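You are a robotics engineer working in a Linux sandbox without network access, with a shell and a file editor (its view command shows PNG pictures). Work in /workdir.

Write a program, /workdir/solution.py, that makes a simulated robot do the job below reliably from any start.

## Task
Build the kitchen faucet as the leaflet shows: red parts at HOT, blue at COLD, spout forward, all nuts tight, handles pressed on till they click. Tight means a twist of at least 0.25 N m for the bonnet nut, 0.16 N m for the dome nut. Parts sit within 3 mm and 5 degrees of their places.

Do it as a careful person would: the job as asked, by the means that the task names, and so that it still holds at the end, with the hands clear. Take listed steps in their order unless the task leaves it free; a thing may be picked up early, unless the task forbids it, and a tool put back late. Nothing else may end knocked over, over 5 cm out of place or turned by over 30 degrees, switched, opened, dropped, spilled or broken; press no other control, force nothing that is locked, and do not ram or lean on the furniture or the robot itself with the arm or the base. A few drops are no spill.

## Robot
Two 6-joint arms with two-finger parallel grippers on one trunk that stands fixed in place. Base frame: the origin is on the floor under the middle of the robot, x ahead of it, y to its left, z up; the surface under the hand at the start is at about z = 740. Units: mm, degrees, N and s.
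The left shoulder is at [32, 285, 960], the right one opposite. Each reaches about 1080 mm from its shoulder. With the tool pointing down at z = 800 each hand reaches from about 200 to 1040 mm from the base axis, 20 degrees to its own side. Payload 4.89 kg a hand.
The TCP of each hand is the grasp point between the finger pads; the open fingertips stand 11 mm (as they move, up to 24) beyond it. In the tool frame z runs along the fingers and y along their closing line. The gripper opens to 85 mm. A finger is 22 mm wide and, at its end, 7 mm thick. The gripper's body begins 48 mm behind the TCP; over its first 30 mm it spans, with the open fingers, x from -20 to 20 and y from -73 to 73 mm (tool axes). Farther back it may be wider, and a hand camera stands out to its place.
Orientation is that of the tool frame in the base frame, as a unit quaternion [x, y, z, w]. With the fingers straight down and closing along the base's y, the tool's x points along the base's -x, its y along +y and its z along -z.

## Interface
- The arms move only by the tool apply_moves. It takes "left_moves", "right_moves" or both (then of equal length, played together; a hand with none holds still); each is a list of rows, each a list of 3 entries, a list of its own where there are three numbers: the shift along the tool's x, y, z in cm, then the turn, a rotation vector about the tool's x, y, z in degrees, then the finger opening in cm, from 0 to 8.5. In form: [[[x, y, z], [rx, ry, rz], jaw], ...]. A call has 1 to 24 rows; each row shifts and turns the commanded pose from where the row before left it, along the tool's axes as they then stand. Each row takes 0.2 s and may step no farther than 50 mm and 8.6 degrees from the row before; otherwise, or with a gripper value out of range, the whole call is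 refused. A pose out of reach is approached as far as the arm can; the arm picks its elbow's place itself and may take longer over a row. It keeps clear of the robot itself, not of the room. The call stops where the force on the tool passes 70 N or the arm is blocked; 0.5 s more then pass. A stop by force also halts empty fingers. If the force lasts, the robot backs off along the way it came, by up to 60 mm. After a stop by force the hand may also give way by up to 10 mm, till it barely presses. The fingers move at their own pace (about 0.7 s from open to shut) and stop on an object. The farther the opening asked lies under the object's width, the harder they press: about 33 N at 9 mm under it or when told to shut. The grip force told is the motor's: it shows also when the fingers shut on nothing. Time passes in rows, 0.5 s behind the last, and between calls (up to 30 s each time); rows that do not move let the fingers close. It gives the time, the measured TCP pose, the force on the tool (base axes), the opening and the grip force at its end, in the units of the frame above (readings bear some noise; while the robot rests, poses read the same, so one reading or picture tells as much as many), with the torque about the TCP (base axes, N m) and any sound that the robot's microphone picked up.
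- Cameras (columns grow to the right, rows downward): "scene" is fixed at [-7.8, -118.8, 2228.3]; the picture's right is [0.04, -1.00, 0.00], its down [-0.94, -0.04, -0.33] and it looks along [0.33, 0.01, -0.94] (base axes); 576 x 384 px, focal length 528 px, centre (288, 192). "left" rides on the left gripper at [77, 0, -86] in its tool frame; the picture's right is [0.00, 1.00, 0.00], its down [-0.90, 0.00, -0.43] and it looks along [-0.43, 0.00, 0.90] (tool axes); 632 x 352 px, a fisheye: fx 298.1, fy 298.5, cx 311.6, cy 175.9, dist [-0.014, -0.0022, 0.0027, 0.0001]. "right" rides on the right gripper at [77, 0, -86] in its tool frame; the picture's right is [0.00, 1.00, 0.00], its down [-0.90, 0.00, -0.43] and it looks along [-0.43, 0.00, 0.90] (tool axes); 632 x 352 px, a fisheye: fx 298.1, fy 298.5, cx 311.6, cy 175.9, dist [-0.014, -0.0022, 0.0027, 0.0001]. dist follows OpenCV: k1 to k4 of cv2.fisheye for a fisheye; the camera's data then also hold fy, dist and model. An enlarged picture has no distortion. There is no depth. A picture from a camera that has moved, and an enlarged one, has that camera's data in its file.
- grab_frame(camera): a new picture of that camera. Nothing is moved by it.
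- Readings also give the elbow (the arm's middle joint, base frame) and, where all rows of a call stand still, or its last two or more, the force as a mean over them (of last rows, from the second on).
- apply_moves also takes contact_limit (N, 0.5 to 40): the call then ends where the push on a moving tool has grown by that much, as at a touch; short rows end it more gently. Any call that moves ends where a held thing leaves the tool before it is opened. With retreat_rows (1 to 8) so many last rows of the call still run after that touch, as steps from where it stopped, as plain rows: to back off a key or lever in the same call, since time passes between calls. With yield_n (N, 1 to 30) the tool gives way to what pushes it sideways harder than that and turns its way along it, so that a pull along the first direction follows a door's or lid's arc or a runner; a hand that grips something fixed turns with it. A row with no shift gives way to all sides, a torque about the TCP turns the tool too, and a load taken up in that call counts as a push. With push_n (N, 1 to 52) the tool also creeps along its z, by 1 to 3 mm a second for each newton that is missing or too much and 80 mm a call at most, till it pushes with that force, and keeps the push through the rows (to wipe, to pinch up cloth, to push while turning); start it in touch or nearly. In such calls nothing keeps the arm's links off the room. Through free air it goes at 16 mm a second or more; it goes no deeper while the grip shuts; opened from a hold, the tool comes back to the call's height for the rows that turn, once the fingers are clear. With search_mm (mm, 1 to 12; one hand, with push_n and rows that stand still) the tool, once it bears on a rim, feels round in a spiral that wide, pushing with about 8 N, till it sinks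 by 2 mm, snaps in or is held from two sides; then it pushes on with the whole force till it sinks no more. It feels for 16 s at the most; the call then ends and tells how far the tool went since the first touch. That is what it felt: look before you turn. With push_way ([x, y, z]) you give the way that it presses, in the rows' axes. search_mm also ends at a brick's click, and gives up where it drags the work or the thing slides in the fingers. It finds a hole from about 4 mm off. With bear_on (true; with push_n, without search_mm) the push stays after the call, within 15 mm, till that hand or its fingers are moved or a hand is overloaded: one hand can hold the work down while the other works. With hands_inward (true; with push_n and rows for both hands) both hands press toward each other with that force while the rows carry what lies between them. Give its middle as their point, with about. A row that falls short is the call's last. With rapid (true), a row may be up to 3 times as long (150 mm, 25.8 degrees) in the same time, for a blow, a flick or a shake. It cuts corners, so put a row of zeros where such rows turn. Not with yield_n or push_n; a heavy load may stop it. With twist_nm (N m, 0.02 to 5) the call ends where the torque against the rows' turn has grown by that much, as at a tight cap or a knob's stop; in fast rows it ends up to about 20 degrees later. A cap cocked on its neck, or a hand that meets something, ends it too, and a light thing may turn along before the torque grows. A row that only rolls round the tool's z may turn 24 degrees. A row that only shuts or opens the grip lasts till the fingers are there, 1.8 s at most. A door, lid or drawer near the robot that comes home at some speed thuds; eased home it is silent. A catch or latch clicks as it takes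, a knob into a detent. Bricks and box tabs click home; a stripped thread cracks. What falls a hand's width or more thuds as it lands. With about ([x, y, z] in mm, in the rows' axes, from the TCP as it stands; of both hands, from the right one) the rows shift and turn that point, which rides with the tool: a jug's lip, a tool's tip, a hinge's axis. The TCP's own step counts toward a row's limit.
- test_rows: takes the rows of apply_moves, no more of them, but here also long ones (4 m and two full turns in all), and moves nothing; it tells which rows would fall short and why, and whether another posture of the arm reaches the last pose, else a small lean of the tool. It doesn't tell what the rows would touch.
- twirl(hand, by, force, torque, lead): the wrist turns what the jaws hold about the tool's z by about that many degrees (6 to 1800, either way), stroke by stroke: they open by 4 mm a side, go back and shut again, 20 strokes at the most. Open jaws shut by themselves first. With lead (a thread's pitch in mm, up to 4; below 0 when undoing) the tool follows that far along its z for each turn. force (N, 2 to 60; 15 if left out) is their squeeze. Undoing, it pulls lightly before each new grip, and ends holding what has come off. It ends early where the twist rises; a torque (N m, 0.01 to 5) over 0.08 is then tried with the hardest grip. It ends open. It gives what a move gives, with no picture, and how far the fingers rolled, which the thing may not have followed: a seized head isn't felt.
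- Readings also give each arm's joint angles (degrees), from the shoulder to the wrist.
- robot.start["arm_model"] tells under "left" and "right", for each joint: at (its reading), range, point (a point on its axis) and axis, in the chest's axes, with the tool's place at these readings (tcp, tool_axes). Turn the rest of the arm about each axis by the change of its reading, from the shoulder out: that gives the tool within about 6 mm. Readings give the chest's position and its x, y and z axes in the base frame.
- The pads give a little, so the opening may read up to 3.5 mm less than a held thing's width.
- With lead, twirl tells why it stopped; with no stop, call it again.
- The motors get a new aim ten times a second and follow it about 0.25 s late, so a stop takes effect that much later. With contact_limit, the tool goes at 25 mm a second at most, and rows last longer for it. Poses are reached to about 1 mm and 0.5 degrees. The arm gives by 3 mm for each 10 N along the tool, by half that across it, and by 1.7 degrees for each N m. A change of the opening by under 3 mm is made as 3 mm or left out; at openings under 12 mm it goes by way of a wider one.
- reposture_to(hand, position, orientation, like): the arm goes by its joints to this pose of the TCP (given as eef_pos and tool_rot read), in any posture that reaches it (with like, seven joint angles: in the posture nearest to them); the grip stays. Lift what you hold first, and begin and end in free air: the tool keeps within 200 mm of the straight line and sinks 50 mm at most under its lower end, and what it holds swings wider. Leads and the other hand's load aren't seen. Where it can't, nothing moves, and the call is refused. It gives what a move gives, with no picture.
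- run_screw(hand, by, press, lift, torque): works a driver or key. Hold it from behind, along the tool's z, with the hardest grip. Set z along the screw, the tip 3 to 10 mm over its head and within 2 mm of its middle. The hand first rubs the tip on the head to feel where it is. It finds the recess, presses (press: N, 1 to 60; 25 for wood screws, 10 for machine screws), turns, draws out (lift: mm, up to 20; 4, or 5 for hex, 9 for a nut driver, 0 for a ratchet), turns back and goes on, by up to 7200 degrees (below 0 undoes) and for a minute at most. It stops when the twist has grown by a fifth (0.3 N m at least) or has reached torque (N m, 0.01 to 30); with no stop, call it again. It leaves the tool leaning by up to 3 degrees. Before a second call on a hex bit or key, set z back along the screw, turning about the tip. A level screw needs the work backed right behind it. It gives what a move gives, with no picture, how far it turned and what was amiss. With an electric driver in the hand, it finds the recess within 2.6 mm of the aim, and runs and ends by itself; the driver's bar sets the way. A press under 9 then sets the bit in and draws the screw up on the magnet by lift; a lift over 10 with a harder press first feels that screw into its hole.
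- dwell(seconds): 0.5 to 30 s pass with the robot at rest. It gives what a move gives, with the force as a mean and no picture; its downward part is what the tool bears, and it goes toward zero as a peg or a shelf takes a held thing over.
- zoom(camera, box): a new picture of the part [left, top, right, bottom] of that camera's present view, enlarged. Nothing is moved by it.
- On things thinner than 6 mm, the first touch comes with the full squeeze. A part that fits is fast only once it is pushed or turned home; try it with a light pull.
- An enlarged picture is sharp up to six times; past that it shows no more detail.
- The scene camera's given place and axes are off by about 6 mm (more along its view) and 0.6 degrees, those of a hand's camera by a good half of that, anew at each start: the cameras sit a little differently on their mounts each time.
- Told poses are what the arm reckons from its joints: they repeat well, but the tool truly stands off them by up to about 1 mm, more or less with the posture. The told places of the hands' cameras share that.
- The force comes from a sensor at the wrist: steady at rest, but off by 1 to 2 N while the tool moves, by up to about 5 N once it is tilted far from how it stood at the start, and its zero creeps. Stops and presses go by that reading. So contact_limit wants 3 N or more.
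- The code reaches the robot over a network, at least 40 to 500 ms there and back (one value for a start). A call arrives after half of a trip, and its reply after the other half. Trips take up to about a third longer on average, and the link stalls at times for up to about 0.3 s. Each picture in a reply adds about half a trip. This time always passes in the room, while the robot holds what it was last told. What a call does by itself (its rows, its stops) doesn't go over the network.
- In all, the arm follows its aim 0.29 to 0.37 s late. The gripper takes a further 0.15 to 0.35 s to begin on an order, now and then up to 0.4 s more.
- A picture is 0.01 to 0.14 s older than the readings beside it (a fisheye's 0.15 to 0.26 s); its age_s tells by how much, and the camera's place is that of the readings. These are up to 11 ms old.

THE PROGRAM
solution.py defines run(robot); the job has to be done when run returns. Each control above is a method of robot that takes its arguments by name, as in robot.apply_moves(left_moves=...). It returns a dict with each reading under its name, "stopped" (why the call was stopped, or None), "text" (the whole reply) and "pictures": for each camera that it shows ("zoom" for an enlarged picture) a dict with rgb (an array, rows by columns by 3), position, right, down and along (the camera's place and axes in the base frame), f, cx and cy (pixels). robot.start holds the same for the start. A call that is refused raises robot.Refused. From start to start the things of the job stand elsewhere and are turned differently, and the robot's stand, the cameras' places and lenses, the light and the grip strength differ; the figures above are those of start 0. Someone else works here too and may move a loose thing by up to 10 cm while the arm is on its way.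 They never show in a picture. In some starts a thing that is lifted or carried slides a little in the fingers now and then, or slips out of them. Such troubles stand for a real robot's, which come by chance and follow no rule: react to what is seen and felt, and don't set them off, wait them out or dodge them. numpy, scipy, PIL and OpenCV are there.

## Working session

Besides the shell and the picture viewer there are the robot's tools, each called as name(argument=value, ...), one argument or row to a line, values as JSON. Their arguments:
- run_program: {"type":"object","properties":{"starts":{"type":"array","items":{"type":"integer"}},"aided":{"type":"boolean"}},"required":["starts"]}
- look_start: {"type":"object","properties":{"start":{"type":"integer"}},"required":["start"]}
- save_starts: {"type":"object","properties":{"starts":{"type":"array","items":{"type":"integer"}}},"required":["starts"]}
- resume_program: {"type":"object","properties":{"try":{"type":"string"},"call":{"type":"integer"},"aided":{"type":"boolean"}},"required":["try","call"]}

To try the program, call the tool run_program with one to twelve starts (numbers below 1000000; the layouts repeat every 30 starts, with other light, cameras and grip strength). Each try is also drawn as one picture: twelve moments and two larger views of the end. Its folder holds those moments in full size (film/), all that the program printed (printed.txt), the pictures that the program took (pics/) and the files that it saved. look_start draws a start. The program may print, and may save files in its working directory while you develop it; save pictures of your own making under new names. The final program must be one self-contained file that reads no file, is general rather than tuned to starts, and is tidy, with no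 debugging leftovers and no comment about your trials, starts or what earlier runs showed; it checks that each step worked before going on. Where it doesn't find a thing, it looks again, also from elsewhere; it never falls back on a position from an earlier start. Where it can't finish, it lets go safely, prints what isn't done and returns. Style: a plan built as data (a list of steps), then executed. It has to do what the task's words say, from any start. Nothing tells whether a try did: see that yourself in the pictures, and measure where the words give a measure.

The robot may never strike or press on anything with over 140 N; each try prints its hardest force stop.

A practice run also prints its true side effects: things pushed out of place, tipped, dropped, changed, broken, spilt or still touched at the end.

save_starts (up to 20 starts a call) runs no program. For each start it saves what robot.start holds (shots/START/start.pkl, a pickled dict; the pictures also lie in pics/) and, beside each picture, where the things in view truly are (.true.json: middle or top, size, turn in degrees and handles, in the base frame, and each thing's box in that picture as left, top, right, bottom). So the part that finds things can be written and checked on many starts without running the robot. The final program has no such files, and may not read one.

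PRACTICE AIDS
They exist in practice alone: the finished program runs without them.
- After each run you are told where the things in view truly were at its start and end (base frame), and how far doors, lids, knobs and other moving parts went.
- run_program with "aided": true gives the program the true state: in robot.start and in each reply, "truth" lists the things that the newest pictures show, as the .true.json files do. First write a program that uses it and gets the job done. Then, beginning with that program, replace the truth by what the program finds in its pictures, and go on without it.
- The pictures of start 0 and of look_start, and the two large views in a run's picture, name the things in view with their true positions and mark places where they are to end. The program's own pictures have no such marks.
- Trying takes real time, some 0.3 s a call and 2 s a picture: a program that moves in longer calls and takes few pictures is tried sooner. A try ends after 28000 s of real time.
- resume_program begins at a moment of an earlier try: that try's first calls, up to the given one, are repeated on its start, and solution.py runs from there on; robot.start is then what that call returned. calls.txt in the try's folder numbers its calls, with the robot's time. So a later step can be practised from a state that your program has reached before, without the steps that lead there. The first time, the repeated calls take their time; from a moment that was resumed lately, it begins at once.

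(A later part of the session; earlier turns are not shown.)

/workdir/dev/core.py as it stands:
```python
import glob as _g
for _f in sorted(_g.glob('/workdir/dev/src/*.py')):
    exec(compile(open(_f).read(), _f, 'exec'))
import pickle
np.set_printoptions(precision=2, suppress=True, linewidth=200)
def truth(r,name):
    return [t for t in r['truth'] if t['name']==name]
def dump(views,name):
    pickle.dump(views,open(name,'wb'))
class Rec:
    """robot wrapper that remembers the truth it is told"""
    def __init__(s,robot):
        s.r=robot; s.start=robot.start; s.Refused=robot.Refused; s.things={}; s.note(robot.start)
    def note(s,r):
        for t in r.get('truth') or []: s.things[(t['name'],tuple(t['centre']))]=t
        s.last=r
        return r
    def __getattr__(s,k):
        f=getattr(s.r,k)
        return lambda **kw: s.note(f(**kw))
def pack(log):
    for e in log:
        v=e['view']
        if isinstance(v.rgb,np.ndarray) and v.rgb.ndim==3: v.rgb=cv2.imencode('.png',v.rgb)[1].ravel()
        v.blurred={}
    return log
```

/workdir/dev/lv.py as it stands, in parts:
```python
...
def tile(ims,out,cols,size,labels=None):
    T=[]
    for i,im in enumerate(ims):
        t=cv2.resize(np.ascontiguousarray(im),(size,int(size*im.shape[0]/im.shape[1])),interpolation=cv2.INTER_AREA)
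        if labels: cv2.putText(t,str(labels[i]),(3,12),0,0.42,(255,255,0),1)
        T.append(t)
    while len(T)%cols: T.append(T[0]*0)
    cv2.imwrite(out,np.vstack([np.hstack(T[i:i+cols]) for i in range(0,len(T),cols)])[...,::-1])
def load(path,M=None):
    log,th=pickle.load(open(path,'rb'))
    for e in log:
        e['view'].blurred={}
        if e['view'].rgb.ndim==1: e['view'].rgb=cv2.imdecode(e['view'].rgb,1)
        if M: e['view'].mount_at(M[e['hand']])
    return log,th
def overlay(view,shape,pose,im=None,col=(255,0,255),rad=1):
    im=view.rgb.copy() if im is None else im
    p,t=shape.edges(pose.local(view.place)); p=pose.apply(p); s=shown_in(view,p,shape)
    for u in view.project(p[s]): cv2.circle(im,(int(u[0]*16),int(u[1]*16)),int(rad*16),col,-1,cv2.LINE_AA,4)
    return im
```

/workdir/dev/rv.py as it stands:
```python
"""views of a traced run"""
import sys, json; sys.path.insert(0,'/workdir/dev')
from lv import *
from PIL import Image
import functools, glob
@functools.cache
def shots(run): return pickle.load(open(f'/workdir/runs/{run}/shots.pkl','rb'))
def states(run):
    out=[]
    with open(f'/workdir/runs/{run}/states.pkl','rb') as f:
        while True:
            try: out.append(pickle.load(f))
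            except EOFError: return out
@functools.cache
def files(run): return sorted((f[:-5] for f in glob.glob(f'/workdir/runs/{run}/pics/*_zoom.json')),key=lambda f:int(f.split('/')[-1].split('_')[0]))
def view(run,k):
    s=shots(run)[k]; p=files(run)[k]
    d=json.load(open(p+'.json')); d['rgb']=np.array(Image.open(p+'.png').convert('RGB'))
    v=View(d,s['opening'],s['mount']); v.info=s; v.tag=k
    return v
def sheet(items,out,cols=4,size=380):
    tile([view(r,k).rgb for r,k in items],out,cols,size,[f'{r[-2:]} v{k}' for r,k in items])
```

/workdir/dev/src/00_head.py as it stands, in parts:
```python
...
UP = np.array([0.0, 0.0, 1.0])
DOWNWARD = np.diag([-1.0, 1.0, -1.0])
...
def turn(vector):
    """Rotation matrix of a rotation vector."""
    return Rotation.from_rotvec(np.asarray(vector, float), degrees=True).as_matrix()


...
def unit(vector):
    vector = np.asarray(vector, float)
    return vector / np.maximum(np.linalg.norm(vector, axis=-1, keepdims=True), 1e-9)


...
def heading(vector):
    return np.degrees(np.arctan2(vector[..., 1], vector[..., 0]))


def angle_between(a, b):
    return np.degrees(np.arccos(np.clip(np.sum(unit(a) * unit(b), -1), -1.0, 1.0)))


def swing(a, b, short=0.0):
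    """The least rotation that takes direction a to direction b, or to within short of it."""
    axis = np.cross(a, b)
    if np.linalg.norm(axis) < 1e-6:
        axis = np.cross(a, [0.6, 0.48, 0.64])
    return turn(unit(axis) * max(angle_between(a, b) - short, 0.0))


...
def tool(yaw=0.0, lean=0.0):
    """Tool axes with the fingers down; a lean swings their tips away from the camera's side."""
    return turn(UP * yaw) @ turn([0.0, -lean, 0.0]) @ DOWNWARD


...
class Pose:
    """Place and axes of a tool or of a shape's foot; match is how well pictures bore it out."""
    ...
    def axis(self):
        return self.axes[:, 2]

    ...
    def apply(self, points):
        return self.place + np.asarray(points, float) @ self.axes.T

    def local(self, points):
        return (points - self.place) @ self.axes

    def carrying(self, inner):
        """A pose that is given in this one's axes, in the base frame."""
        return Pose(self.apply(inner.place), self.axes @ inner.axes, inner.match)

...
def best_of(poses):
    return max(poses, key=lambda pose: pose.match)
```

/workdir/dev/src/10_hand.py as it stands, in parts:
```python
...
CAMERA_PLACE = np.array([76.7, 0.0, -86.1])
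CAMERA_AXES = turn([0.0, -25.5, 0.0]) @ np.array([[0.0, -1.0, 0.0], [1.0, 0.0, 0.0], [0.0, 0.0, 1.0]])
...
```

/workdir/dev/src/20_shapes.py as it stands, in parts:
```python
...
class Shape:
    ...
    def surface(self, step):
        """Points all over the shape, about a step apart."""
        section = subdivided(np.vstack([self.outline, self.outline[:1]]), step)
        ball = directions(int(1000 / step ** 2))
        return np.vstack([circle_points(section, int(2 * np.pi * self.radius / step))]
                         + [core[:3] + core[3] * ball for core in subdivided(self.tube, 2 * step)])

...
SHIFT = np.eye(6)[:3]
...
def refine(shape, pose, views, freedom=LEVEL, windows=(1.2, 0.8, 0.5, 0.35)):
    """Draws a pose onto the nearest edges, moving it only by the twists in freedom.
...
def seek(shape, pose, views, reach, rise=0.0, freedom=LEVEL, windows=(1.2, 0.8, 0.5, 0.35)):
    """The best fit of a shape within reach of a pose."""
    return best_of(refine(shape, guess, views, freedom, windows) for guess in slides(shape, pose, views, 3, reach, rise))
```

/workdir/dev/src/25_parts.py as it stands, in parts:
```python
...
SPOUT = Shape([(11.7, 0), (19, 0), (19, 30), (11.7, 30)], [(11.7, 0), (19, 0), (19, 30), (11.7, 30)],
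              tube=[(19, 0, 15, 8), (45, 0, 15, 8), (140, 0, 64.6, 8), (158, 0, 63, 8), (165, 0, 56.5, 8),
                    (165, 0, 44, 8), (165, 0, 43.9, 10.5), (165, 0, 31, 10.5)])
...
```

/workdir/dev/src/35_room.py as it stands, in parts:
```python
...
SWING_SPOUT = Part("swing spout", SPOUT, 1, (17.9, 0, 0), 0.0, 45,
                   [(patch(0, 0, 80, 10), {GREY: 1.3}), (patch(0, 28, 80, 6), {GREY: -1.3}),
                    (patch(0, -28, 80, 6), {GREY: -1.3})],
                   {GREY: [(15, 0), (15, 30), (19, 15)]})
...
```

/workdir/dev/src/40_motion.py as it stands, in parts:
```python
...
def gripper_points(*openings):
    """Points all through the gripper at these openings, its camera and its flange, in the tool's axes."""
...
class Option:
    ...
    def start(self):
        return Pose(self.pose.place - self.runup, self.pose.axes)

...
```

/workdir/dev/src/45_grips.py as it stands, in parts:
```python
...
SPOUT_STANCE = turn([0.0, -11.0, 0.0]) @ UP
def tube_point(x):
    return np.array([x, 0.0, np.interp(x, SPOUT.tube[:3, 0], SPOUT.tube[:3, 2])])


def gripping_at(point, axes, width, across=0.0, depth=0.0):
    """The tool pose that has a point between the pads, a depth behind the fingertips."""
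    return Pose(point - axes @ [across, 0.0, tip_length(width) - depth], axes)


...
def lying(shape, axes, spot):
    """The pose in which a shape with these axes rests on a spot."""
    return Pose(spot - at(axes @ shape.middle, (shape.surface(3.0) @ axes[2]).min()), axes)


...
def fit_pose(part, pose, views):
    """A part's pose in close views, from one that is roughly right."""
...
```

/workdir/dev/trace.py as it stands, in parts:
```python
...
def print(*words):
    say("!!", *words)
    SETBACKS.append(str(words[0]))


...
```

```bash
cd /workdir; awk '$1>=594 && $1<=632' runs/024_start64/moves.txt | cut -c1-220; awk '/c(60[0-9]|61[0-9]|62[0-9])\]/' runs/024_start64/log.txt | cut -c1-260; sed -n '598,625p' runs/024_start64/calls.txt | cut -c1-200
```

```text
594 1140.9 right 1 aim [ 423.9 -378.1  772.9] off [-0.  -0.2  0.7] jaw 43.9 49.2 F [-0.4, 1.7, 3.8] 26.4  
595 view 171 right place [ 424.2 -378.5  773.6] aim [ 423.9 -378.1  773.1]
597 1147.7 right 23 aim [ 417.6 -373.2  802. ] off [ 0.  -0.5 -0.1] jaw 43.9 49.2 F [-0.5, -0.1, -0.5] 26.7  
598 1150.6 right 9 aim [ 417.6 -373.4  776. ] off [0.1 0.3 1.5] jaw 43.9 49.2 F [-1.0, 0.3, -0.2] 26.5 {'contact_limit': 4.0} stopped in row 9 (right hand): the force on the tool changed by as muc
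599 1152.1 right 1 aim [ 417.6 -373.4  777.5] off [0.1 0.3 0. ] jaw 58.4 58.4 F [-0.6, -0.4, -0.2] 0.0  
600 1154.3 right 6 aim [ 395.5 -354.7  812. ] off [-0.5 -0.4 -0.7] jaw 58.4 58.4 F [-0.4, 0.0, -1.0] 0.1  
617 1161.2 right 24 aim [ 380. -520. 1080.] off [  15.   164.8 -261.5] jaw 58.4 58.4 F [-0.7, -0.6, -0.5] 0.0  
618 1162.4 left 1 aim [ 382.   520.3 1080.8] off [ 0.  -0.2  0.1] jaw 85.0 85.2 F [0.6, 0.4, 0.3] 0.0  
619 1163.6 left 1 aim [ 382.   520.2 1080.8] off [ 0.  -0.1  0.1] jaw 85.0 85.2 F [0.7, 0.2, 0.4] 0.0  
620 1164.7 right 1 aim [ 395.  -355.2  818.5] off [0.1 0.  0. ] jaw 58.4 58.4 F [-0.5, -0.4, -0.3] 0.0  
621 1165.9 right 1 aim [ 395.  -355.2  818.5] off [0.1 0.  0. ] jaw 58.4 58.4 F [-0.7, -0.6, -0.3] 0.0  
622 1167.0 right 6 aim [ 372.9 -336.6  852.9] off [ 22.2 -18.6 -34.4] jaw 58.4 58.4 F [-0.4, -0.6, -0.4] 0.0  
623 1168.2 left 1 aim [ 382.   520.2 1080.8] off [ 0.  -0.1  0.1] jaw 85.0 85.2 F [0.6, 0.3, 0.3] 0.0  
624 1169.4 left 1 aim [ 382.   520.2 1080.9] off [ 0.  -0.1  0. ] jaw 85.0 85.2 F [0.8, 0.2, 0.6] 0.0  
625 1170.5 right 1 aim [ 395.1 -355.2  818.5] off [0. 0. 0.] jaw 58.4 58.4 F [-0.4, -0.4, -0.6] 0.2  
626 1171.7 right 1 aim [ 395.1 -355.2  818.5] off [0. 0. 0.] jaw 58.4 58.4 F [-1.1, -0.6, -0.5] 0.0  
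627 1172.8 right 5 aim [ 373.  -336.6  853. ] off [ 22.1 -18.6 -34.5] jaw 58.4 58.4 F [-0.6, -0.4, -0.4] 0.0  
628 1173.9 left 1 aim [ 382.   520.2 1080.9] off [ 0.  -0.1  0. ] jaw 85.0 85.2 F [0.7, 0.1, 0.0] 0.0  
629 1175.1 left 1 aim [ 382.   520.1 1080.9] off [ 0. -0.  0.] jaw 85.0 85.2 F [0.6, 0.0, 0.5] 0.1  
630 1176.2 right 1 aim [ 395.1 -355.2  818.5] off [0. 0. 0.] jaw 58.4 58.4 F [-0.4, -0.3, -0.5] 0.0  
631 1177.4 right 1 aim [ 395.1 -355.2  818.5] off [0. 0. 0.] jaw 58.4 58.4 F [-0.6, -0.6, -0.7] 0.1  
632 1178.5 right 5 aim [ 373.  -336.6  853. ] off [ 22.1 -18.6 -34.5] jaw 58.4 58.4 F [-0.4, -0.5, -0.4] 0.0  
[1154s c600]   set down [ 424.1 -378.2  740. ] tilt 0.0 m 0.00 tool tilt 40 yaw -40 
[1154s c601]    test: right hand would fall short: row 1, 2, 3 (row 1: the arm would meet the robot's body; short by 9.0 mm and 0.0 degrees; another posture of the arm reaches the last pose)
[1154s c602]    test: right hand would fall short: row 1, 2 (row 1: the arm would meet the robot's body; short by 9.0 mm and 0.0 degrees; another posture of the arm reaches the last pose)
[1154s c603]    test: right hand would fall short: row 1, 2, 3, 4, 5, 6, 7, 8, 9 (row 1: the arm would meet the robot's body; short by 9.0 mm and 0.0 degrees; another posture of the arm reache
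[1154s c604]    test: right hand would fall short: row 1, 2, 3 (row 1: the arm would meet the robot's body; short by 9.0 mm and 0.0 degrees; another posture of the arm reaches the last pose)
[1154s c605]    test: right hand would fall short: row 1, 2 (row 1: the arm would meet the robot's body; short by 9.0 mm and 0.0 degrees; another posture of the arm reaches the last pose)
[1154s c606]    test: right hand would fall short: row 1, 2, 3, 4 (row 1: the arm would meet the robot's body; short by 9.0 mm and 0.0 degrees; another posture of the arm reaches the last pose
[1154s c607]    test: right hand would fall short: row 1, 2 (row 1: the arm would meet the robot's body; short by 9.0 mm and 0.0 degrees; another posture of the arm reaches the last pose)
[1154s c608]    test: right hand would fall short: row 1, 2, 3, 4, 5, 6, 7, 8, 9 (row 1: the arm would meet the robot's body; short by 9.0 mm and 0.0 degrees; another posture of the arm reache
[1154s c609]    test: right hand would fall short: row 1, 2 (row 1: the arm would meet the robot's body; short by 9.0 mm and 0.0 degrees; another posture of the arm reaches the last pose)
[1154s c610]    test: right hand would fall short: row 1, 2, 3, 4, 5, 6, 7, 8, 9, 10, 11, 12 (row 1: the arm would meet the robot's body; short by 9.0 mm and 0.0 degrees; another posture of th
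[1154s c611]    test: right hand would fall short: row 1, 2 (row 1: the arm would meet the robot's body; short by 9.0 mm and 0.0 degrees; another posture of the arm reaches the last pose)
[1154s c612]    test: right hand would fall short: row 1, 2, 3, 4, 5, 6, 7, 8, 9, 10, 11, 12, 13, 14 (row 1: the arm would meet the robot's body; short by 9.0 mm and 0.0 degrees; another postu
[1154s c613]    test: right hand would fall short: row 1, 2, 3, 4, 5, 6, 7, 8, 9, 10, 11 (row 1: the arm would meet the robot's body; short by 9.0 mm and 0.0 degrees; another posture of the ar
[1154s c614]    test: right hand would fall short: row 1, 2 (row 1: the arm would meet the robot's body; short by 9.0 mm and 0.0 degrees; another posture of the arm reaches the last pose)
[1154s c615]    test: right hand would fall short: row 1, 2, 3, 4, 5, 6, 7, 8, 9, 10, 11, 12 (row 1: the arm would meet the robot's body; short by 9.0 mm and 0.0 degrees; another posture of th
[1154s c616]    test: right hand would fall short: row 1, 2, 3, 4, 5, 6, 7, 8, 9, 10, 11, 12, 13, 14, 15 (row 1: the arm would meet the robot's body; short by 9.0 mm and 0.0 degrees; another p
[1161s c617] !! mount the valve cover at COLD: the right hand fell short
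[1167s c622] !! mount the valve cover at COLD: the right hand fell short
[1173s c627] !! mount the valve cover at COLD: the right hand fell short
598 1150.6 s apply_moves
599 1152.1 s apply_moves
600 1154.3 s apply_moves
601 1154.7 s test_rows
602 1155.1 s test_rows
603 1155.4 s test_rows
604 1155.8 s test_rows
605 1156.1 s test_rows
606 1156.4 s test_rows
607 1156.8 s test_rows
608 1157.1 s test_rows
609 1157.5 s test_rows
610 1157.8 s test_rows
611 1158.2 s test_rows
612 1158.5 s test_rows
613 1158.9 s test_rows
614 1159.3 s test_rows
615 1159.7 s test_rows
616 1160.0 s test_rows
617 1161.2 s apply_moves
618 1162.4 s apply_moves
619 1163.6 s apply_moves
620 1164.7 s apply_moves
621 1165.9 s apply_moves
622 1167.0 s apply_moves
623 1168.2 s apply_moves
624 1169.4 s apply_moves
625 1170.5 s apply_moves
```

```bash
cd /workdir; ls shots | head -3; python3 -c "
import pickle,numpy as np
np.set_printoptions(precision=2,suppress=True)
s=pickle.load(open('shots/0/start.pkl','rb'))
for h in ('left','right'):
    m=s['arm_model'][h]
    for k,v in m.items(): print(h,k,np.array(v).tolist())
"; cat dev/mock.py; ls dev
```

```text
0
1
10
left at [11.74, 2.19, 0.0, 92.79, 95.03, 89.95, 11.78]
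left range [[-170.0, 170.0], [-95.0, 112.0], [0.0, 0.0], [2.0, 164.0], [-66.0, 273.0], [-170.0, 170.0], [-175.0, 175.0]]
left point [[60.0, 420.0, 0.0], [31.9, 284.9, 0.0], [31.9, 284.9, 0.0], [74.5, 409.8, 424.7], [456.8, 330.4, 390.7], [431.0, 206.0, 390.7], [529.0, 185.6, 290.8]]
left axis [[0.0, 0.0, -1.0], [0.2035, 0.9791, 0.0], [0.0, 0.0, 0.0], [0.2035, 0.9791, 0.0], [-0.2035, -0.9791, 0.0], [0.9791, -0.2035, 0.001], [-0.0008, 0.0011, 1.0]]
left slides [False, False, False, False, False, False, False]
left tcp [529.1, 185.4, 148.7]
left tool_axes [[-1.0, -0.0006, -0.0008], [-0.0006, 1.0, -0.0011], [0.0008, -0.0011, -1.0]]
right at [1.38, -0.11, 0.0, 108.38, 108.33, 90.05, 1.5]
right range [[-170.0, 170.0], [-95.0, 112.0], [0.0, 0.0], [2.0, 164.0], [-66.0, 273.0], [-170.0, 170.0], [-175.0, 175.0]]
right point [[60.0, -420.0, 0.0], [56.7, -282.0, 0.0], [56.7, -282.0, 0.0], [59.0, -413.0, 425.0], [431.2, -404.1, 302.1], [428.1, -277.1, 302.1], [528.2, -274.8, 202.2]]
right axis [[0.0, 0.0, 1.0], [-0.0241, 0.9997, 0.0], [0.0, 0.0, 0.0], [-0.0241, 0.9997, 0.0], [0.0241, -0.9997, 0.0], [-0.9997, -0.0241, -0.0011], [0.0011, -0.0008, -1.0]]
right slides [False, False, False, False, False, False, False]
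right tcp [528.3, -274.9, 60.2]
right tool_axes [[-1.0, 0.002, -0.0011], [0.002, 1.0, -0.0008], [0.0011, -0.0008, -1.0]]
"""a room and hands rebuilt from a traced run, for trying the planner offline"""
import sys; sys.path.insert(0,'/workdir/dev')
from rv import *
ORDER=[s[2] for s in PLAN if s[1] is Job.mount]
PARTS={p.name:p for p in TURNED_PARTS+(SWING_SPOUT,)}
class Bot:
    start=pickle.load(open('/workdir/shots/0/start.pkl','rb'))
    class Refused(Exception): pass
def job_at(run,step):
    S=states(run); st=S[step]; job=Job(Bot()); room=job.room
    room.furniture={k:Pose(*p) for k,p in st['furniture'].items()}; room.seats=dict(st['seats'])
    room.ground,room.inset=Terrain(S[4]['ground']),Terrain(S[4]['inset'])
    room.loose=[Thing(PARTS[n],Pose(p,a)) for n,p,a in st['loose'] if n]
    room.mounted=[s[2] for s in PLAN[:step] if s[1] is Job.mount]
    for h in job.hands: h.place=PARKING*[1,h.side,1]; h.axes=tool(); h.aim=h.pose
    return job
__pycache__
build.py
core.py
data.py
edit.py
lib0.py
lv.py
meas.py
mock.py
mount0.pkl
pairs.py
prep.py
rv.py
seats.py
sheet.py
src
t_fit.py
t_grain.py
t_grain2.py
t_grain3.py
t_meas.py
t_paint.py
t_room.py
t_seat.py
t_seat2.py
t_seek.py
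t_sp.py
t_sp2.py
t_sp3.py
t_sp4.py
trace.py
v_fit.py
```

```bash
cd /workdir; grep -h "test:" runs/02[24]_*/log.txt | sed -e 's/.*(row [0-9]*: //' -e 's/;.*//' | sort | uniq -c | sort -rn; grep -v test: runs/024_start66/log.txt | awk '/clear the way/{p=1} p' | cut -c1-200 | head -120
```

```text
    193 the arm would meet the other arm
     27 the arm would meet the robot's body
      2 joint 3 at its end (1 is at the shoulder)
[959s c569] == clear the way for the spout
[959s c569] == mount the swing spout at POST
[979s c578]    fit [ 775.1 -332.5  758.8] tilt 87.5 m 0.58 v169,170 
[979s c578]   inspect [ 775.1 -332.5  758.8] tilt 87.5 m 0.58 true [859.0, -312.0, 755.0] tilt 90 
[989s c582]    last [ 774.9 -332.5  758.8] tilt 87.5 m 0.62 moved 0.2 v171 
[993s c583]   straddle right [ 774.9 -332.5  759.1] tilt 87.8 m 0.28 tool [ 812.6 -315.5  775.1] yaw -11 tilt 28 jaw 32 v171 
[994s c585]   grasp open 18.0 held [ 30.8 -10.8  26.2] m 0.43 slant 60 able ['left', 'right'] 
[1006s c590]   set down [ 573.8 -458.1  750.3] tilt 30.5 m 0.43 tool tilt 31 yaw -40 
[1012s c596]    fit [ 592.  -434.7  738.5] tilt 8.0 m 0.26 v173,174 
[1012s c596]   inspect [ 592.  -434.7  738.5] tilt 8.0 m 0.26 true [661.0, -475.0, 755.0] tilt 90 
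[1059s c634]   chart body[734.   8.]1.15 board[558. -32.]0.87 rest[ 804. -380.]0.88 leaflet[916. -14.]1.11 | swing_spout[ 582. -441.]0.81 slip_ring[560. -68.]0.98 dome_nut[776. 320.]1.00 
[1073s c640]    fit [ 582.1 -439.9  757.4] tilt 86.6 m 0.53 v187,188 
[1073s c640]   inspect [ 582.1 -439.9  757.4] tilt 86.6 m 0.53 true [661.0, -475.0, 755.0] tilt 90 
[1121s c678]   chart body[736.  10.]1.17 board[558. -32.]0.88 rest[ 804. -380.]0.90 leaflet[916. -14.]1.09 | swing_spout[ 581. -441.]0.76 slip_ring[560. -68.]0.99 dome_nut[776. 320.]1.00 
[1135s c684]    fit [ 581.  -440.4  757.6] tilt 90.3 m 0.69 v201,202 
[1135s c684]   inspect [ 581.  -440.4  757.6] tilt 90.3 m 0.69 true [661.0, -475.0, 755.0] tilt 90 
[1141s c687]    last [ 581.  -440.9  757.6] tilt 90.3 m 0.77 moved 0.5 v203 
[1147s c690]   straddle right [ 581.2 -440.6  758.2] tilt 90.2 m 0.36 tool [ 622.  -449.7  775.1] yaw -50 tilt 30 jaw 32 v203 
[1148s c692]   grasp open 18.0 held [ 32.7 -11.4  28.5] m 0.45 slant 60 able ['left', 'right'] (cpu 25)
[1160s c697]   set down [ 579.6 -427.   749.5] tilt 31.1 m 0.45 tool tilt 30 yaw -60 
[1166s c703]    fit [ 579.6 -428.   756.5] tilt 65.1 m 0.34 v205,206 
[1166s c703]   inspect [ 579.6 -428.   756.5] tilt 65.1 m 0.34 true [648.0, -481.0, 755.0] tilt 90 
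[1214s c741]   chart body[736.  10.]1.17 board[558. -32.]0.88 rest[ 804. -380.]0.90 leaflet[916. -14.]1.09 | swing_spout[ 579. -431.]0.76 slip_ring[558. -68.]0.99 dome_nut[776. 320.]1.00 
[1227s c747]    fit [ 579.6 -428.1  756.9] tilt 85.1 m 0.57 v219,220 
[1227s c747]   inspect [ 579.6 -428.1  756.9] tilt 85.1 m 0.57 true [648.0, -481.0, 755.0] tilt 90 
[1234s c750]    last [ 579.6 -427.9  756.9] tilt 85.1 m 0.16 moved 0.2 v221 
[1234s c750] !! mount the swing spout at POST: the swing spout is no longer where it was seen
[1284s c793]   chart body[734.   8.]1.15 board[558. -32.]0.87 rest[ 804. -380.]0.88 leaflet[916. -14.]1.11 | swing_spout[ 580. -430.]0.80 slip_ring[560. -68.]0.98 dome_nut[776. 320.]1.00 
[1297s c799]    sits? [736.1   7.9 788.9] tilt 0.0 m 0.18 raw 0.18 v234,235 
[1297s c799]    sits? [736.8   9.6 788.4] tilt 4.7 m 0.20 raw 0.20 v234,235 
[1303s c805]    fit [737.4   7.1 788.4] tilt 10.0 m 0.24 v236,237 
[1303s c805]   inspect [737.4   7.1 788.4] tilt 10.0 m 0.24 true [648.0, -481.0, 755.0] tilt 90 
[1303s c805]   sits False true [648.0, -481.0, 755.0] tilt 90 
[1315s c812]    fit [ 579.5 -428.1  756.1] tilt 84.8 m 0.54 v238,239 
[1315s c812]   inspect [ 579.5 -428.1  756.1] tilt 84.8 m 0.54 true [648.0, -481.0, 755.0] tilt 90 
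[1362s c850]   chart body[736.  10.]1.17 board[558. -32.]0.89 rest[ 804. -380.]0.90 leaflet[916. -14.]1.08 | swing_spout[ 578. -430.]0.71 slip_ring[560. -68.]0.99 dome_nut[776. 320.]1.00 
[1376s c856]    fit [ 579.3 -428.2  756.9] tilt 85.4 m 0.55 v252,253 
[1376s c856]   inspect [ 579.3 -428.2  756.9] tilt 85.4 m 0.55 true [648.0, -481.0, 755.0] tilt 90 
[1422s c894]   chart body[734.   8.]1.16 board[558. -32.]0.88 rest[ 804. -380.]0.89 leaflet[916. -14.]1.10 | swing_spout[ 579. -431.]0.79 slip_ring[560. -68.]0.99 dome_nut[776. 320.]1.00 
[1436s c900]    fit [ 579.8 -427.9  757. ] tilt 84.8 m 0.57 v266,267 
[1436s c900]   inspect [ 579.8 -427.9  757. ] tilt 84.8 m 0.57 true [648.0, -481.0, 755.0] tilt 90 
[1442s c903]    last [ 579.8 -428.1  757. ] tilt 84.8 m 0.40 moved 0.1 v268 
[1442s c903] !! mount the swing spout at POST: the swing spout is no longer where it was seen
[1492s c946]   chart body[736.   8.]1.17 board[558. -32.]0.86 rest[ 804. -380.]0.89 leaflet[916. -14.]1.10 | swing_spout[ 578. -430.]0.77 slip_ring[560. -68.]0.99 dome_nut[776. 322.]0.99 
[1505s c952]    sits? [736.7   8.9 787.7] tilt 0.0 m 0.26 raw 0.26 v281,282 
[1505s c952]    sits? [736.6   9.3 786.6] tilt 4.1 m 0.29 raw 0.29 v281,282 
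[1513s c958]    fit [737.2   6.8 788.9] tilt 9.6 m 0.25 v283,284 
[1513s c958]   inspect [737.2   6.8 788.9] tilt 9.6 m 0.25 true [648.0, -481.0, 755.0] tilt 90 
[1513s c958]   sits False true [648.0, -481.0, 755.0] tilt 90 
[1524s c965]    fit [ 579.8 -428.1  756.3] tilt 84.7 m 0.57 v285,286 
[1524s c965]   inspect [ 579.8 -428.1  756.3] tilt 84.7 m 0.57 true [648.0, -481.0, 755.0] tilt 90 
[1536s c969]    last [ 579.9 -428.6  756.3] tilt 84.7 m 0.36 moved 0.6 v287 
[1536s c969] !! mount the swing spout at POST: the swing spout is no longer where it was seen
[1588s c1012]   chart body[736.  10.]1.17 board[558. -32.]0.88 rest[ 804. -380.]0.90 leaflet[916. -14.]1.08 | swing_spout[ 577. -430.]0.72 slip_ring[560. -68.]0.99 dome_nut[776. 320.]1.00 
[1600s c1018]    sits? [736.5   7.9 787.6] tilt 0.0 m 0.27 raw 0.27 v300,301 
[1600s c1018]    sits? [736.5   8.3 786. ] tilt 4.2 m 0.28 raw 0.28 v300,301 
[1609s c1026]    fit [735.6  11.6 786.8] tilt 13.9 m 0.31 v302,303 
[1609s c1026]   inspect [735.6  11.6 786.8] tilt 13.9 m 0.31 true [648.0, -481.0, 755.0] tilt 90 
[1609s c1026]   sits False true [648.0, -481.0, 755.0] tilt 90 
[1618s c1032]    fit [ 580.3 -426.8  751.6] tilt 85.3 m 0.48 v304,305 
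[1618s c1032]   inspect [ 580.3 -426.8  751.6] tilt 85.3 m 0.48 true [648.0, -481.0, 755.0] tilt 90 
[1664s c1070]   chart body[734.   8.]1.16 board[558. -32.]0.87 rest[ 804. -380.]0.89 leaflet[916. -14.]1.10 | swing_spout[ 579. -430.]0.80 slip_ring[560. -68.]0.99 dome_nut[776. 320.]1.00 
[1678s c1076]    fit [ 578.8 -428.9  758.4] tilt 90.4 m 0.62 v318,319 
[1678s c1076]   inspect [ 578.8 -428.9  758.4] tilt 90.4 m 0.62 true [648.0, -481.0, 755.0] tilt 90 
[1684s c1079]    last [ 578.6 -428.5  758.4] tilt 90.4 m 0.42 moved 0.4 v320 
[1684s c1079] !! mount the swing spout at POST: the swing spout is no longer where it was seen
[1694s c1085] !! Not done: mount the swing spout at POST; mount the slip ring at POST; mount the dome nut at POST; tighten the dome nut at POST; aim the spout forward; try that the dome nut has stayed
```

```bash
cd /workdir; awk '$1>=583 && $1<=596 || $1>=690 && $1<=703' runs/024_start66/moves.txt | cut -c1-220; cat dev/rv.py; cat dev/lv.py | head -40; ls runs/024_start66 runs/024_start66/pics | head -30
```

```text
583 992.8 right 14 aim [ 812.4 -315.8  774.5] off [0.2 0.3 0.6] jaw 31.9 32.5 F [-1.3, 0.2, 1.2] 0.1 {'contact_limit': 6.0} 
584 994.2 right 1 aim [ 812.4 -315.7  774.7] off [0.2 0.1 0.4] jaw 0.0 18.0 F [-1.2, -0.3, 1.0] 42.3  
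585 view 172 right place [ 812.6 -315.5  775.3] aim [ 812.5 -315.7  774.8]
587 1000.3 right 20 aim [ 596.9 -482.1  799.1] off [ 0.2 -0.4  0.2] jaw 0.0 18.0 F [0.0, -0.4, -1.5] 41.9  
588 1002.9 right 9 aim [ 597.1 -482.5  773.3] off [0.9 0.5 1.3] jaw 0.0 18.0 F [0.8, 0.1, 1.8] 41.4 {'contact_limit': 4.0} 
589 1004.2 right 1 aim [ 597.3 -482.4  773.6] off [ 0.6  0.4 -0. ] jaw 26.9 27.2 F [0.7, 0.3, 0.6] 0.0  
590 1006.0 right 5 aim [ 587.  -502.7  812.3] off [0.  0.4 0.3] jaw 26.9 27.2 F [0.2, -0.2, -1.1] 0.0  
592 1009.4 right 12 aim [ 594.8 -555.2 1024.4] off [ 0.   0.5 -0.5] jaw 85.0 85.2 F [-0.9, -0.3, -0.4] 0.0  
593 view 173 right place [ 594.7 -554.5 1024. ] aim [ 594.8 -554.7 1023.9]
595 1012.3 right 9 aim [ 701.9 -426.2 1024.4] off [ 0.3 -0.   0.4] jaw 85.0 85.2 F [-1.4, -0.2, -0.6] 0.0  
596 view 174 right place [ 702.1 -426.1 1024.8] aim [ 702.2 -426.2 1024.8]
690 1146.8 right 1 aim [ 622.2 -449.7  774.4] off [-0.2 -0.   0.7] jaw 31.9 31.5 F [-0.9, 0.0, -0.3] 0.2 {'contact_limit': 6.0} 
691 1148.3 right 1 aim [ 622.2 -449.7  774.6] off [-0.3  0.1  0.5] jaw 0.0 18.0 F [-1.3, 0.2, -0.2] 41.6  
692 view 204 right place [ 622.4 -449.3  775.3] aim [ 622.1 -449.7  774.7]
694 1154.4 right 20 aim [ 594.4 -460.4  801.2] off [ 0.1 -0.1  0.1] jaw 0.0 18.0 F [0.3, -0.2, -1.3] 42.0  
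695 1157.0 right 9 aim [ 594.5 -460.4  775.3] off [0.5 0.5 0.6] jaw 0.0 18.0 F [0.3, 0.0, -1.5] 42.2 {'contact_limit': 4.0} 
696 1158.3 right 1 aim [ 594.6 -460.3  775.4] off [0.4 0.4 0.4] jaw 26.9 27.2 F [-0.2, 0.0, 0.3] 0.2  
697 1160.1 right 5 aim [ 578.2 -475.7  814.4] off [-0.4  0.  -0.5] jaw 26.9 27.2 F [0.4, -0.1, -0.2] 0.0  
699 1163.5 right 12 aim [ 566.3 -524.8 1023. ] off [-0.4  0.8  0.4] jaw 85.0 84.8 F [-1.3, -0.1, -0.8] 0.2  
700 view 205 right place [ 565.9 -523.7 1023.3] aim [ 565.9 -524.  1023.4]
702 1166.4 right 9 aim [ 711.5 -441.  1023. ] off [ 0.3  0.1 -0.5] jaw 85.0 84.8 F [-1.2, -0.2, -0.4] 0.0  
703 view 206 right place [ 711.6 -441.  1022.2] aim [ 711.8 -440.9 1022.5]
"""views of a traced run"""
import sys, json; sys.path.insert(0,'/workdir/dev')
from lv import *
from PIL import Image
import functools, glob
@functools.cache
def shots(run): return pickle.load(open(f'/workdir/runs/{run}/shots.pkl','rb'))
def states(run):
    out=[]
    with open(f'/workdir/runs/{run}/states.pkl','rb') as f:
        while True:
            try: out.append(pickle.load(f))
            except EOFError: return out
@functools.cache
def files(run): return sorted((f[:-5] for f in glob.glob(f'/workdir/runs/{run}/pics/*_zoom.json')),key=lambda f:int(f.split('/')[-1].split('_')[0]))
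def view(run,k):
    s=shots(run)[k]; p=files(run)[k]
    d=json.load(open(p+'.json')); d['rgb']=np.array(Image.open(p+'.png').convert('RGB'))
    v=View(d,s['opening'],s['mount']); v.info=s; v.tag=k
    return v
def sheet(items,out,cols=4,size=380):
    tile([view(r,k).rgb for r,k in items],out,cols,size,[f'{r[-2:]} v{k}' for r,k in items])
import sys; sys.path.insert(0,'/workdir/dev')
from core import *
def tile(ims,out,cols,size,labels=None):
    T=[]
    for i,im in enumerate(ims):
        t=cv2.resize(np.ascontiguousarray(im),(size,int(size*im.shape[0]/im.shape[1])),interpolation=cv2.INTER_AREA)
        if labels: cv2.putText(t,str(labels[i]),(3,12),0,0.42,(255,255,0),1)
        T.append(t)
    while len(T)%cols: T.append(T[0]*0)
    cv2.imwrite(out,np.vstack([np.hstack(T[i:i+cols]) for i in range(0,len(T),cols)])[...,::-1])
def load(path,M=None):
    log,th=pickle.load(open(path,'rb'))
    for e in log:
        e['view'].blurred={}
        if e['view'].rgb.ndim==1: e['view'].rgb=cv2.imdecode(e['view'].rgb,1)
        if M: e['view'].mount_at(M[e['hand']])
    return log,th
def overlay(view,shape,pose,im=None,col=(255,0,255),rad=1):
    im=view.rgb.copy() if im is None else im
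    p,t=shape.edges(pose.local(view.place)); p=pose.apply(p); s=shown_in(view,p,shape)
    for u in view.project(p[s]): cv2.circle(im,(int(u[0]*16),int(u[1]*16)),int(rad*16),col,-1,cv2.LINE_AA,4)
    return im
runs/024_start66:
calls.txt
film
film.png
log.txt
moves.txt
pics
printed.txt
shots.pkl
solution.py
states.pkl

runs/024_start66/pics:
000_left.json
000_left.png
000_right.json
000_right.png
000_scene.json
000_scene.png
005_zoom.json
005_zoom.png
008_zoom.json
008_zoom.png
012_zoom.json
012_zoom.png
015_zoom.json
015_zoom.png
019_zoom.json
019_zoom.png
022_zoom.json
```

```bash
cd /workdir; python3 -c "
import sys; sys.path.insert(0,'dev')
from rv import *
r='024_start66'
sheet([(r,k) for k in (169,170,171,172,173,174,187,188,203,204,205,221)],'/tmp/a.png',4,400)"
```

```text
(no output)
```

View /tmp/a.png

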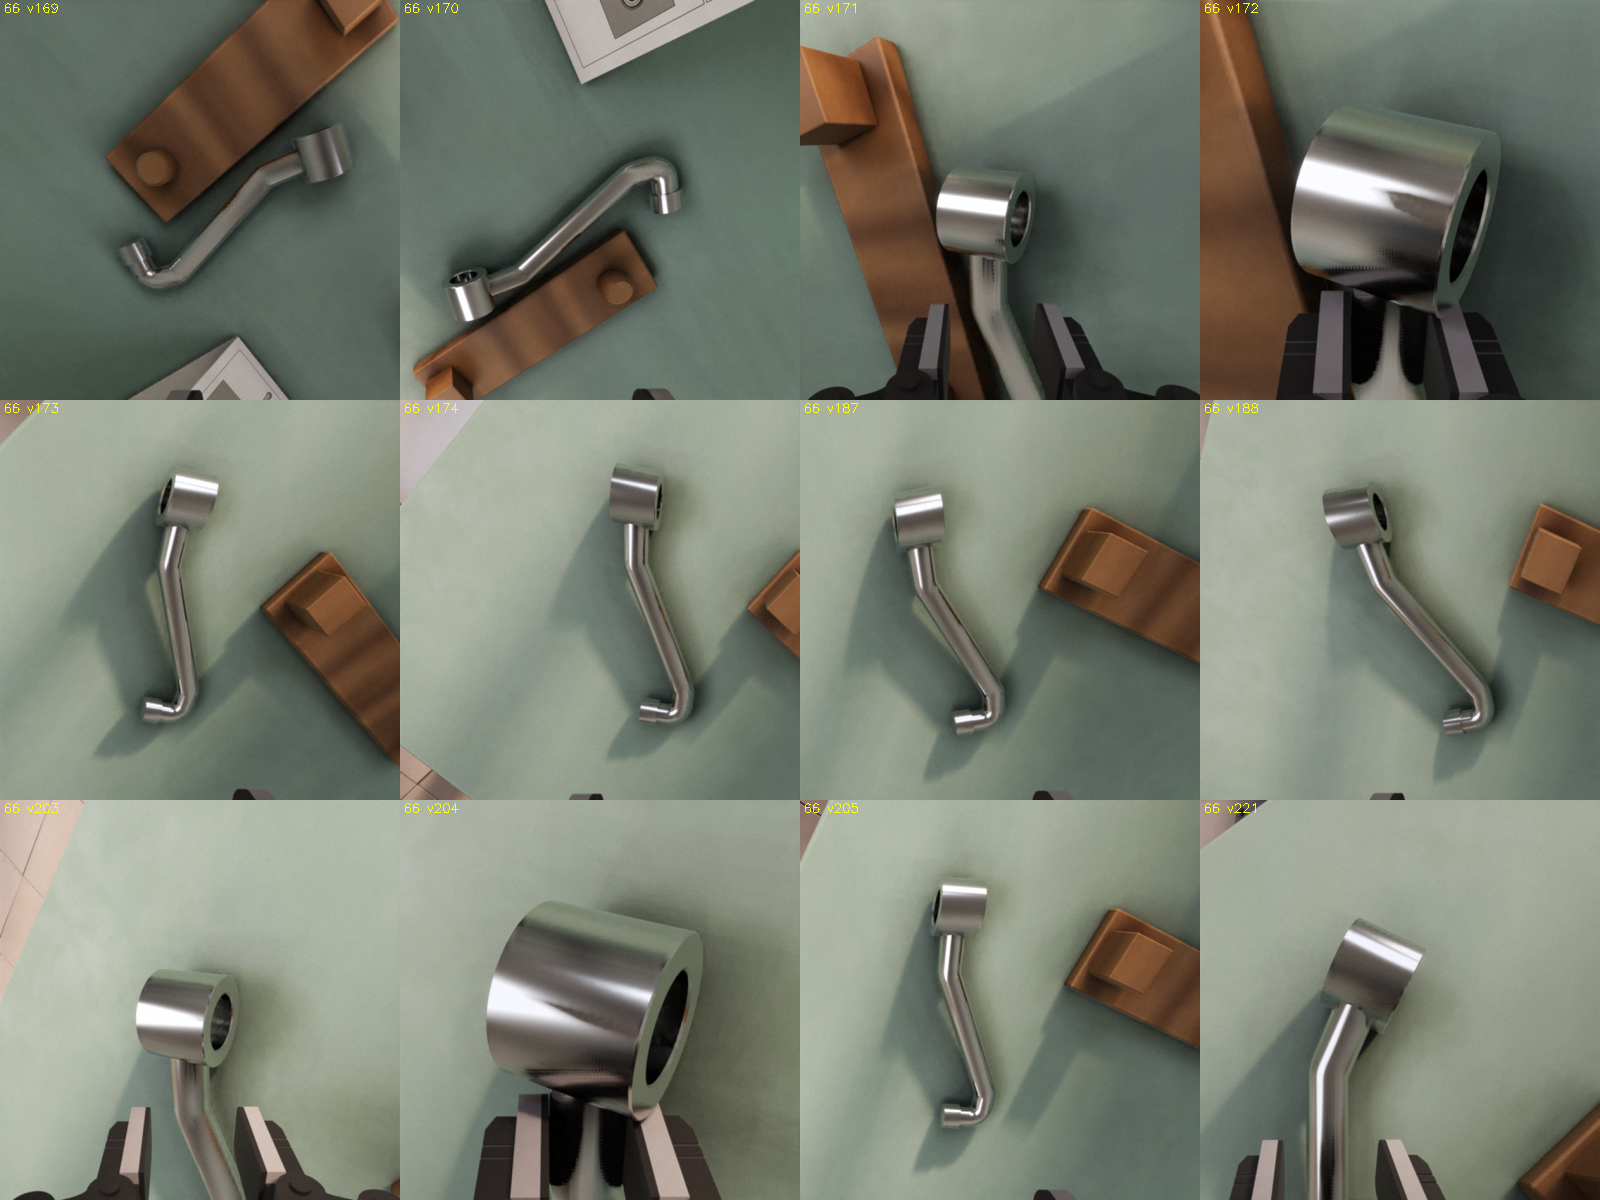

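```bash
cd /workdir; cat > dev/t_side.py <<'EOF'
import sys; sys.path.insert(0,'/workdir/dev')
from core import *
np.set_printoptions(precision=1,suppress=True,linewidth=200)
side=lying(SPOUT,turn([0,3,0])@turn([90,0,0]),np.zeros(3))
print('side: hub, nozzle low', [side.apply(SPOUT.core.surface(1.0))[:,2].min(), side.apply(SPOUT.tube[-1,:3])[2]-10.5])
for x in (32,60,85,100,115,125):
  for depth in (8,5,3):
    out=[]
    for roll in (50,55,60,65,70,75,80):
      best=None
      for lean in (0,-15,15,-30,30):
        for sgn in (1,-1):
          axes=turn(unit(tube_point(x+1)-tube_point(x))*roll*sgn)@tool(0,lean)
          grip=gripping_at(tube_point(x),axes,17.9,depth=depth)
          sights = grip.local(SPOUT.core.middle) + [[0, 0, 0], [0, 0, 40]] - CAMERA_PLACE
          if angle_between(sights, CAMERA_AXES[:, 2]).max() >= 27: continue
          p=side.carrying(grip)
          if p.axis[2]>-0.63: continue
          clear=p.apply(gripper_points(24.9,17.9))[:,2].min()
          if clear<-1.2: continue
          held=grip.inverse
          stance=DOWNWARD@held.axes@SPOUT_STANCE
          for short in range(0,60,5):
            a=swing(stance,UP,short)@DOWNWARD
            rest=lying(SPOUT,a@held.axes,np.zeros(3)); t=rest.carrying(grip)
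            c=t.apply(gripper_points(26.9))[:,2].min(); tilt=angle_between(a[:,2],-UP)
            if c>-1.2 and tilt<62:
              if best is None or short<best[0]: best=(short,round(tilt),lean,round(clear,1),round(c,1))
              break
      out.append(f'{roll}:{best}' if best else '')
    print(x,depth,' '.join(out))
EOF
python3 dev/t_side.py
```

```text
side: hub, nozzle low [np.float64(0.09118380608417453), np.float64(-0.04579571298111418)]
32 8  55:(25, 31, 0, np.float64(-0.9), np.float64(-0.3)) 60:(10, 48, 15, np.float64(-1.0), np.float64(1.9)) 65:(10, 53, 15, np.float64(0.1), np.float64(0.3)) 70:(10, 58, 15, np.float64(1.3), np.float64(-1.0)) 75:(10, 62, 30, np.float64(0.6), np.float64(4.8)) 80:(15, 61, 30, np.float64(2.1), np.float64(10.0))
32 5 50:(0, 49, 15, np.float64(-0.6), np.float64(-0.4)) 55:(5, 49, 15, np.float64(0.4), np.float64(1.7)) 60:(5, 53, 15, np.float64(1.5), np.float64(-0.1)) 65:(5, 58, 30, np.float64(0.5), np.float64(1.8)) 70:(10, 58, 15, np.float64(4.1), np.float64(0.6)) 75:(10, 62, 30, np.float64(3.2), np.float64(6.2)) 80:(15, 61, 30, np.float64(4.7), np.float64(11.4))
32 3 50:(0, 51, 0, np.float64(2.0), np.float64(-1.2)) 55:(0, 54, 15, np.float64(2.0), np.float64(-1.1)) 60:(5, 53, 15, np.float64(3.2), np.float64(1.1)) 65:(5, 58, 15, np.float64(4.5), np.float64(-0.7)) 70:(10, 58, 15, np.float64(5.9), np.float64(1.7)) 75:(10, 62, 30, np.float64(4.9), np.float64(7.2)) 80:(15, 61, 30, np.float64(6.5), np.float64(12.4))
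60 8   60:(10, 52, 30, np.float64(-0.4), np.float64(1.1)) 65:(10, 57, 30, np.float64(0.9), np.float64(-0.9)) 70:(15, 57, 30, np.float64(2.3), np.float64(-0.2)) 75:(20, 49, 0, np.float64(-0.8), np.float64(1.7)) 80:(15, 57, -15, np.float64(-0.4), np.float64(-0.4))
60 5 50:(0, 53, 30, np.float64(-0.3), np.float64(-1.0)) 55:(5, 53, 30, np.float64(0.9), np.float64(1.3)) 60:(5, 57, 30, np.float64(2.2), np.float64(-0.6)) 65:(10, 57, 30, np.float64(3.6), np.float64(0.8)) 70:(15, 50, 0, np.float64(0.3), np.float64(0.4)) 75:(15, 53, -15, np.float64(0.1), np.float64(2.9)) 80:(15, 57, -15, np.float64(1.6), np.float64(1.2))
60 3 50:(0, 48, 15, np.float64(-1.0), np.float64(2.4)) 55:(0, 53, 15, np.float64(0.2), np.float64(0.4)) 60:(0, 56, 0, np.float64(-0.7), np.float64(0.4)) 65:(10, 57, 30, np.float64(5.4), np.float64(1.9)) 70:(10, 54, -15, np.float64(0.1), np.float64(-0.2)) 75:(15, 54, 0, np.float64(3.4), np.float64(-0.1)) 80:(15, 57, -15, np.float64(3.0), np.float64(2.3))
85 8       80:(15, 59, 0, np.float64(-0.6), np.float64(6.4))
85 5      75:(10, 58, -15, np.float64(-1.2), np.float64(8.1)) 80:(10, 62, -15, np.float64(0.3), np.float64(6.0))
85 3      75:(10, 58, -15, np.float64(0.2), np.float64(9.1)) 80:(10, 62, -15, np.float64(1.7), np.float64(7.0))
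100 8       
100 5       80:(10, 62, -15, np.float64(-0.5), np.float64(12.6))
100 3      75:(10, 58, -15, np.float64(-0.6), np.float64(15.7)) 80:(10, 62, -15, np.float64(0.9), np.float64(13.6))
115 8       
115 5       
115 3       
125 8       
125 5       
125 3       
```

```bash
cd /workdir; cat > dev/t_side2.py <<'EOF'
import sys; sys.path.insert(0,'/workdir/dev')
from rv import *
np.set_printoptions(precision=1,suppress=True,linewidth=200)
r='024_start66'
def guess(foot,centre):
    gs=[]
    for roll in (90,-90):
        a=turn([0,3,0])@turn([roll,0,0]); m=a@SPOUT.middle
        gs.append(Pose(np.array(foot,float),turn(UP*(heading(np.array(centre)-foot[:2])-heading(m)))@a))
    return gs
ims=[];labs=[]
for foot,c,ks in (([775.1,-332.5,758.8],(859,-312),(169,170,171,172)),([581,-440.4,758],(661,-475),(201,202,203,204)),([579.6,-428.1,758],(648,-481),(219,220,221,268)),([579.6,-428.1,758],(648,-481),(285,286,287,320))):
    vs=[view(r,k) for k in ks]
    p=best_of(fit_pose(SWING_SPOUT,g,vs[:2]) for g in guess(foot,c))
    print(p.place,p.tilt,p.match,[round(refine(SPOUT,p,[v],SHIFT,(0.8,0.5)).match,2) for v in vs],[round(seek(SPOUT.core,p,[v],3).match,2) for v in vs])
    for v in vs: ims.append(overlay(v,SPOUT,p,rad=1.2)); labs.append(v.tag)
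tile(ims,'/tmp/a.png',4,480,labs)
EOF
python3 dev/t_side2.py
```

```text
[ 775.1 -332.5  758.8] 87.50745709702099 0.5601800329030745 [0.51, 0.5, 0.56, 0.56] [0.49, 0.59, 0.62, 0.44]
[ 581.8 -439.8  757.1] 86.36336524303707 0.5455972755476182 [0.42, 0.53, 0.67, 0.53] [0.43, 0.64, 0.52, 0.46]
[ 579.6 -428.1  756.9] 84.93423633355792 0.5704890788224121 [0.59, 0.53, 0.52, 0.62] [0.52, 0.61, 0.23, 0.48]
[ 579.8 -428.1  756.4] 84.97670506147394 0.5597951856572546 [0.6, 0.56, 0.51, 0.54] [0.49, 0.57, 0.36, 0.34]
```

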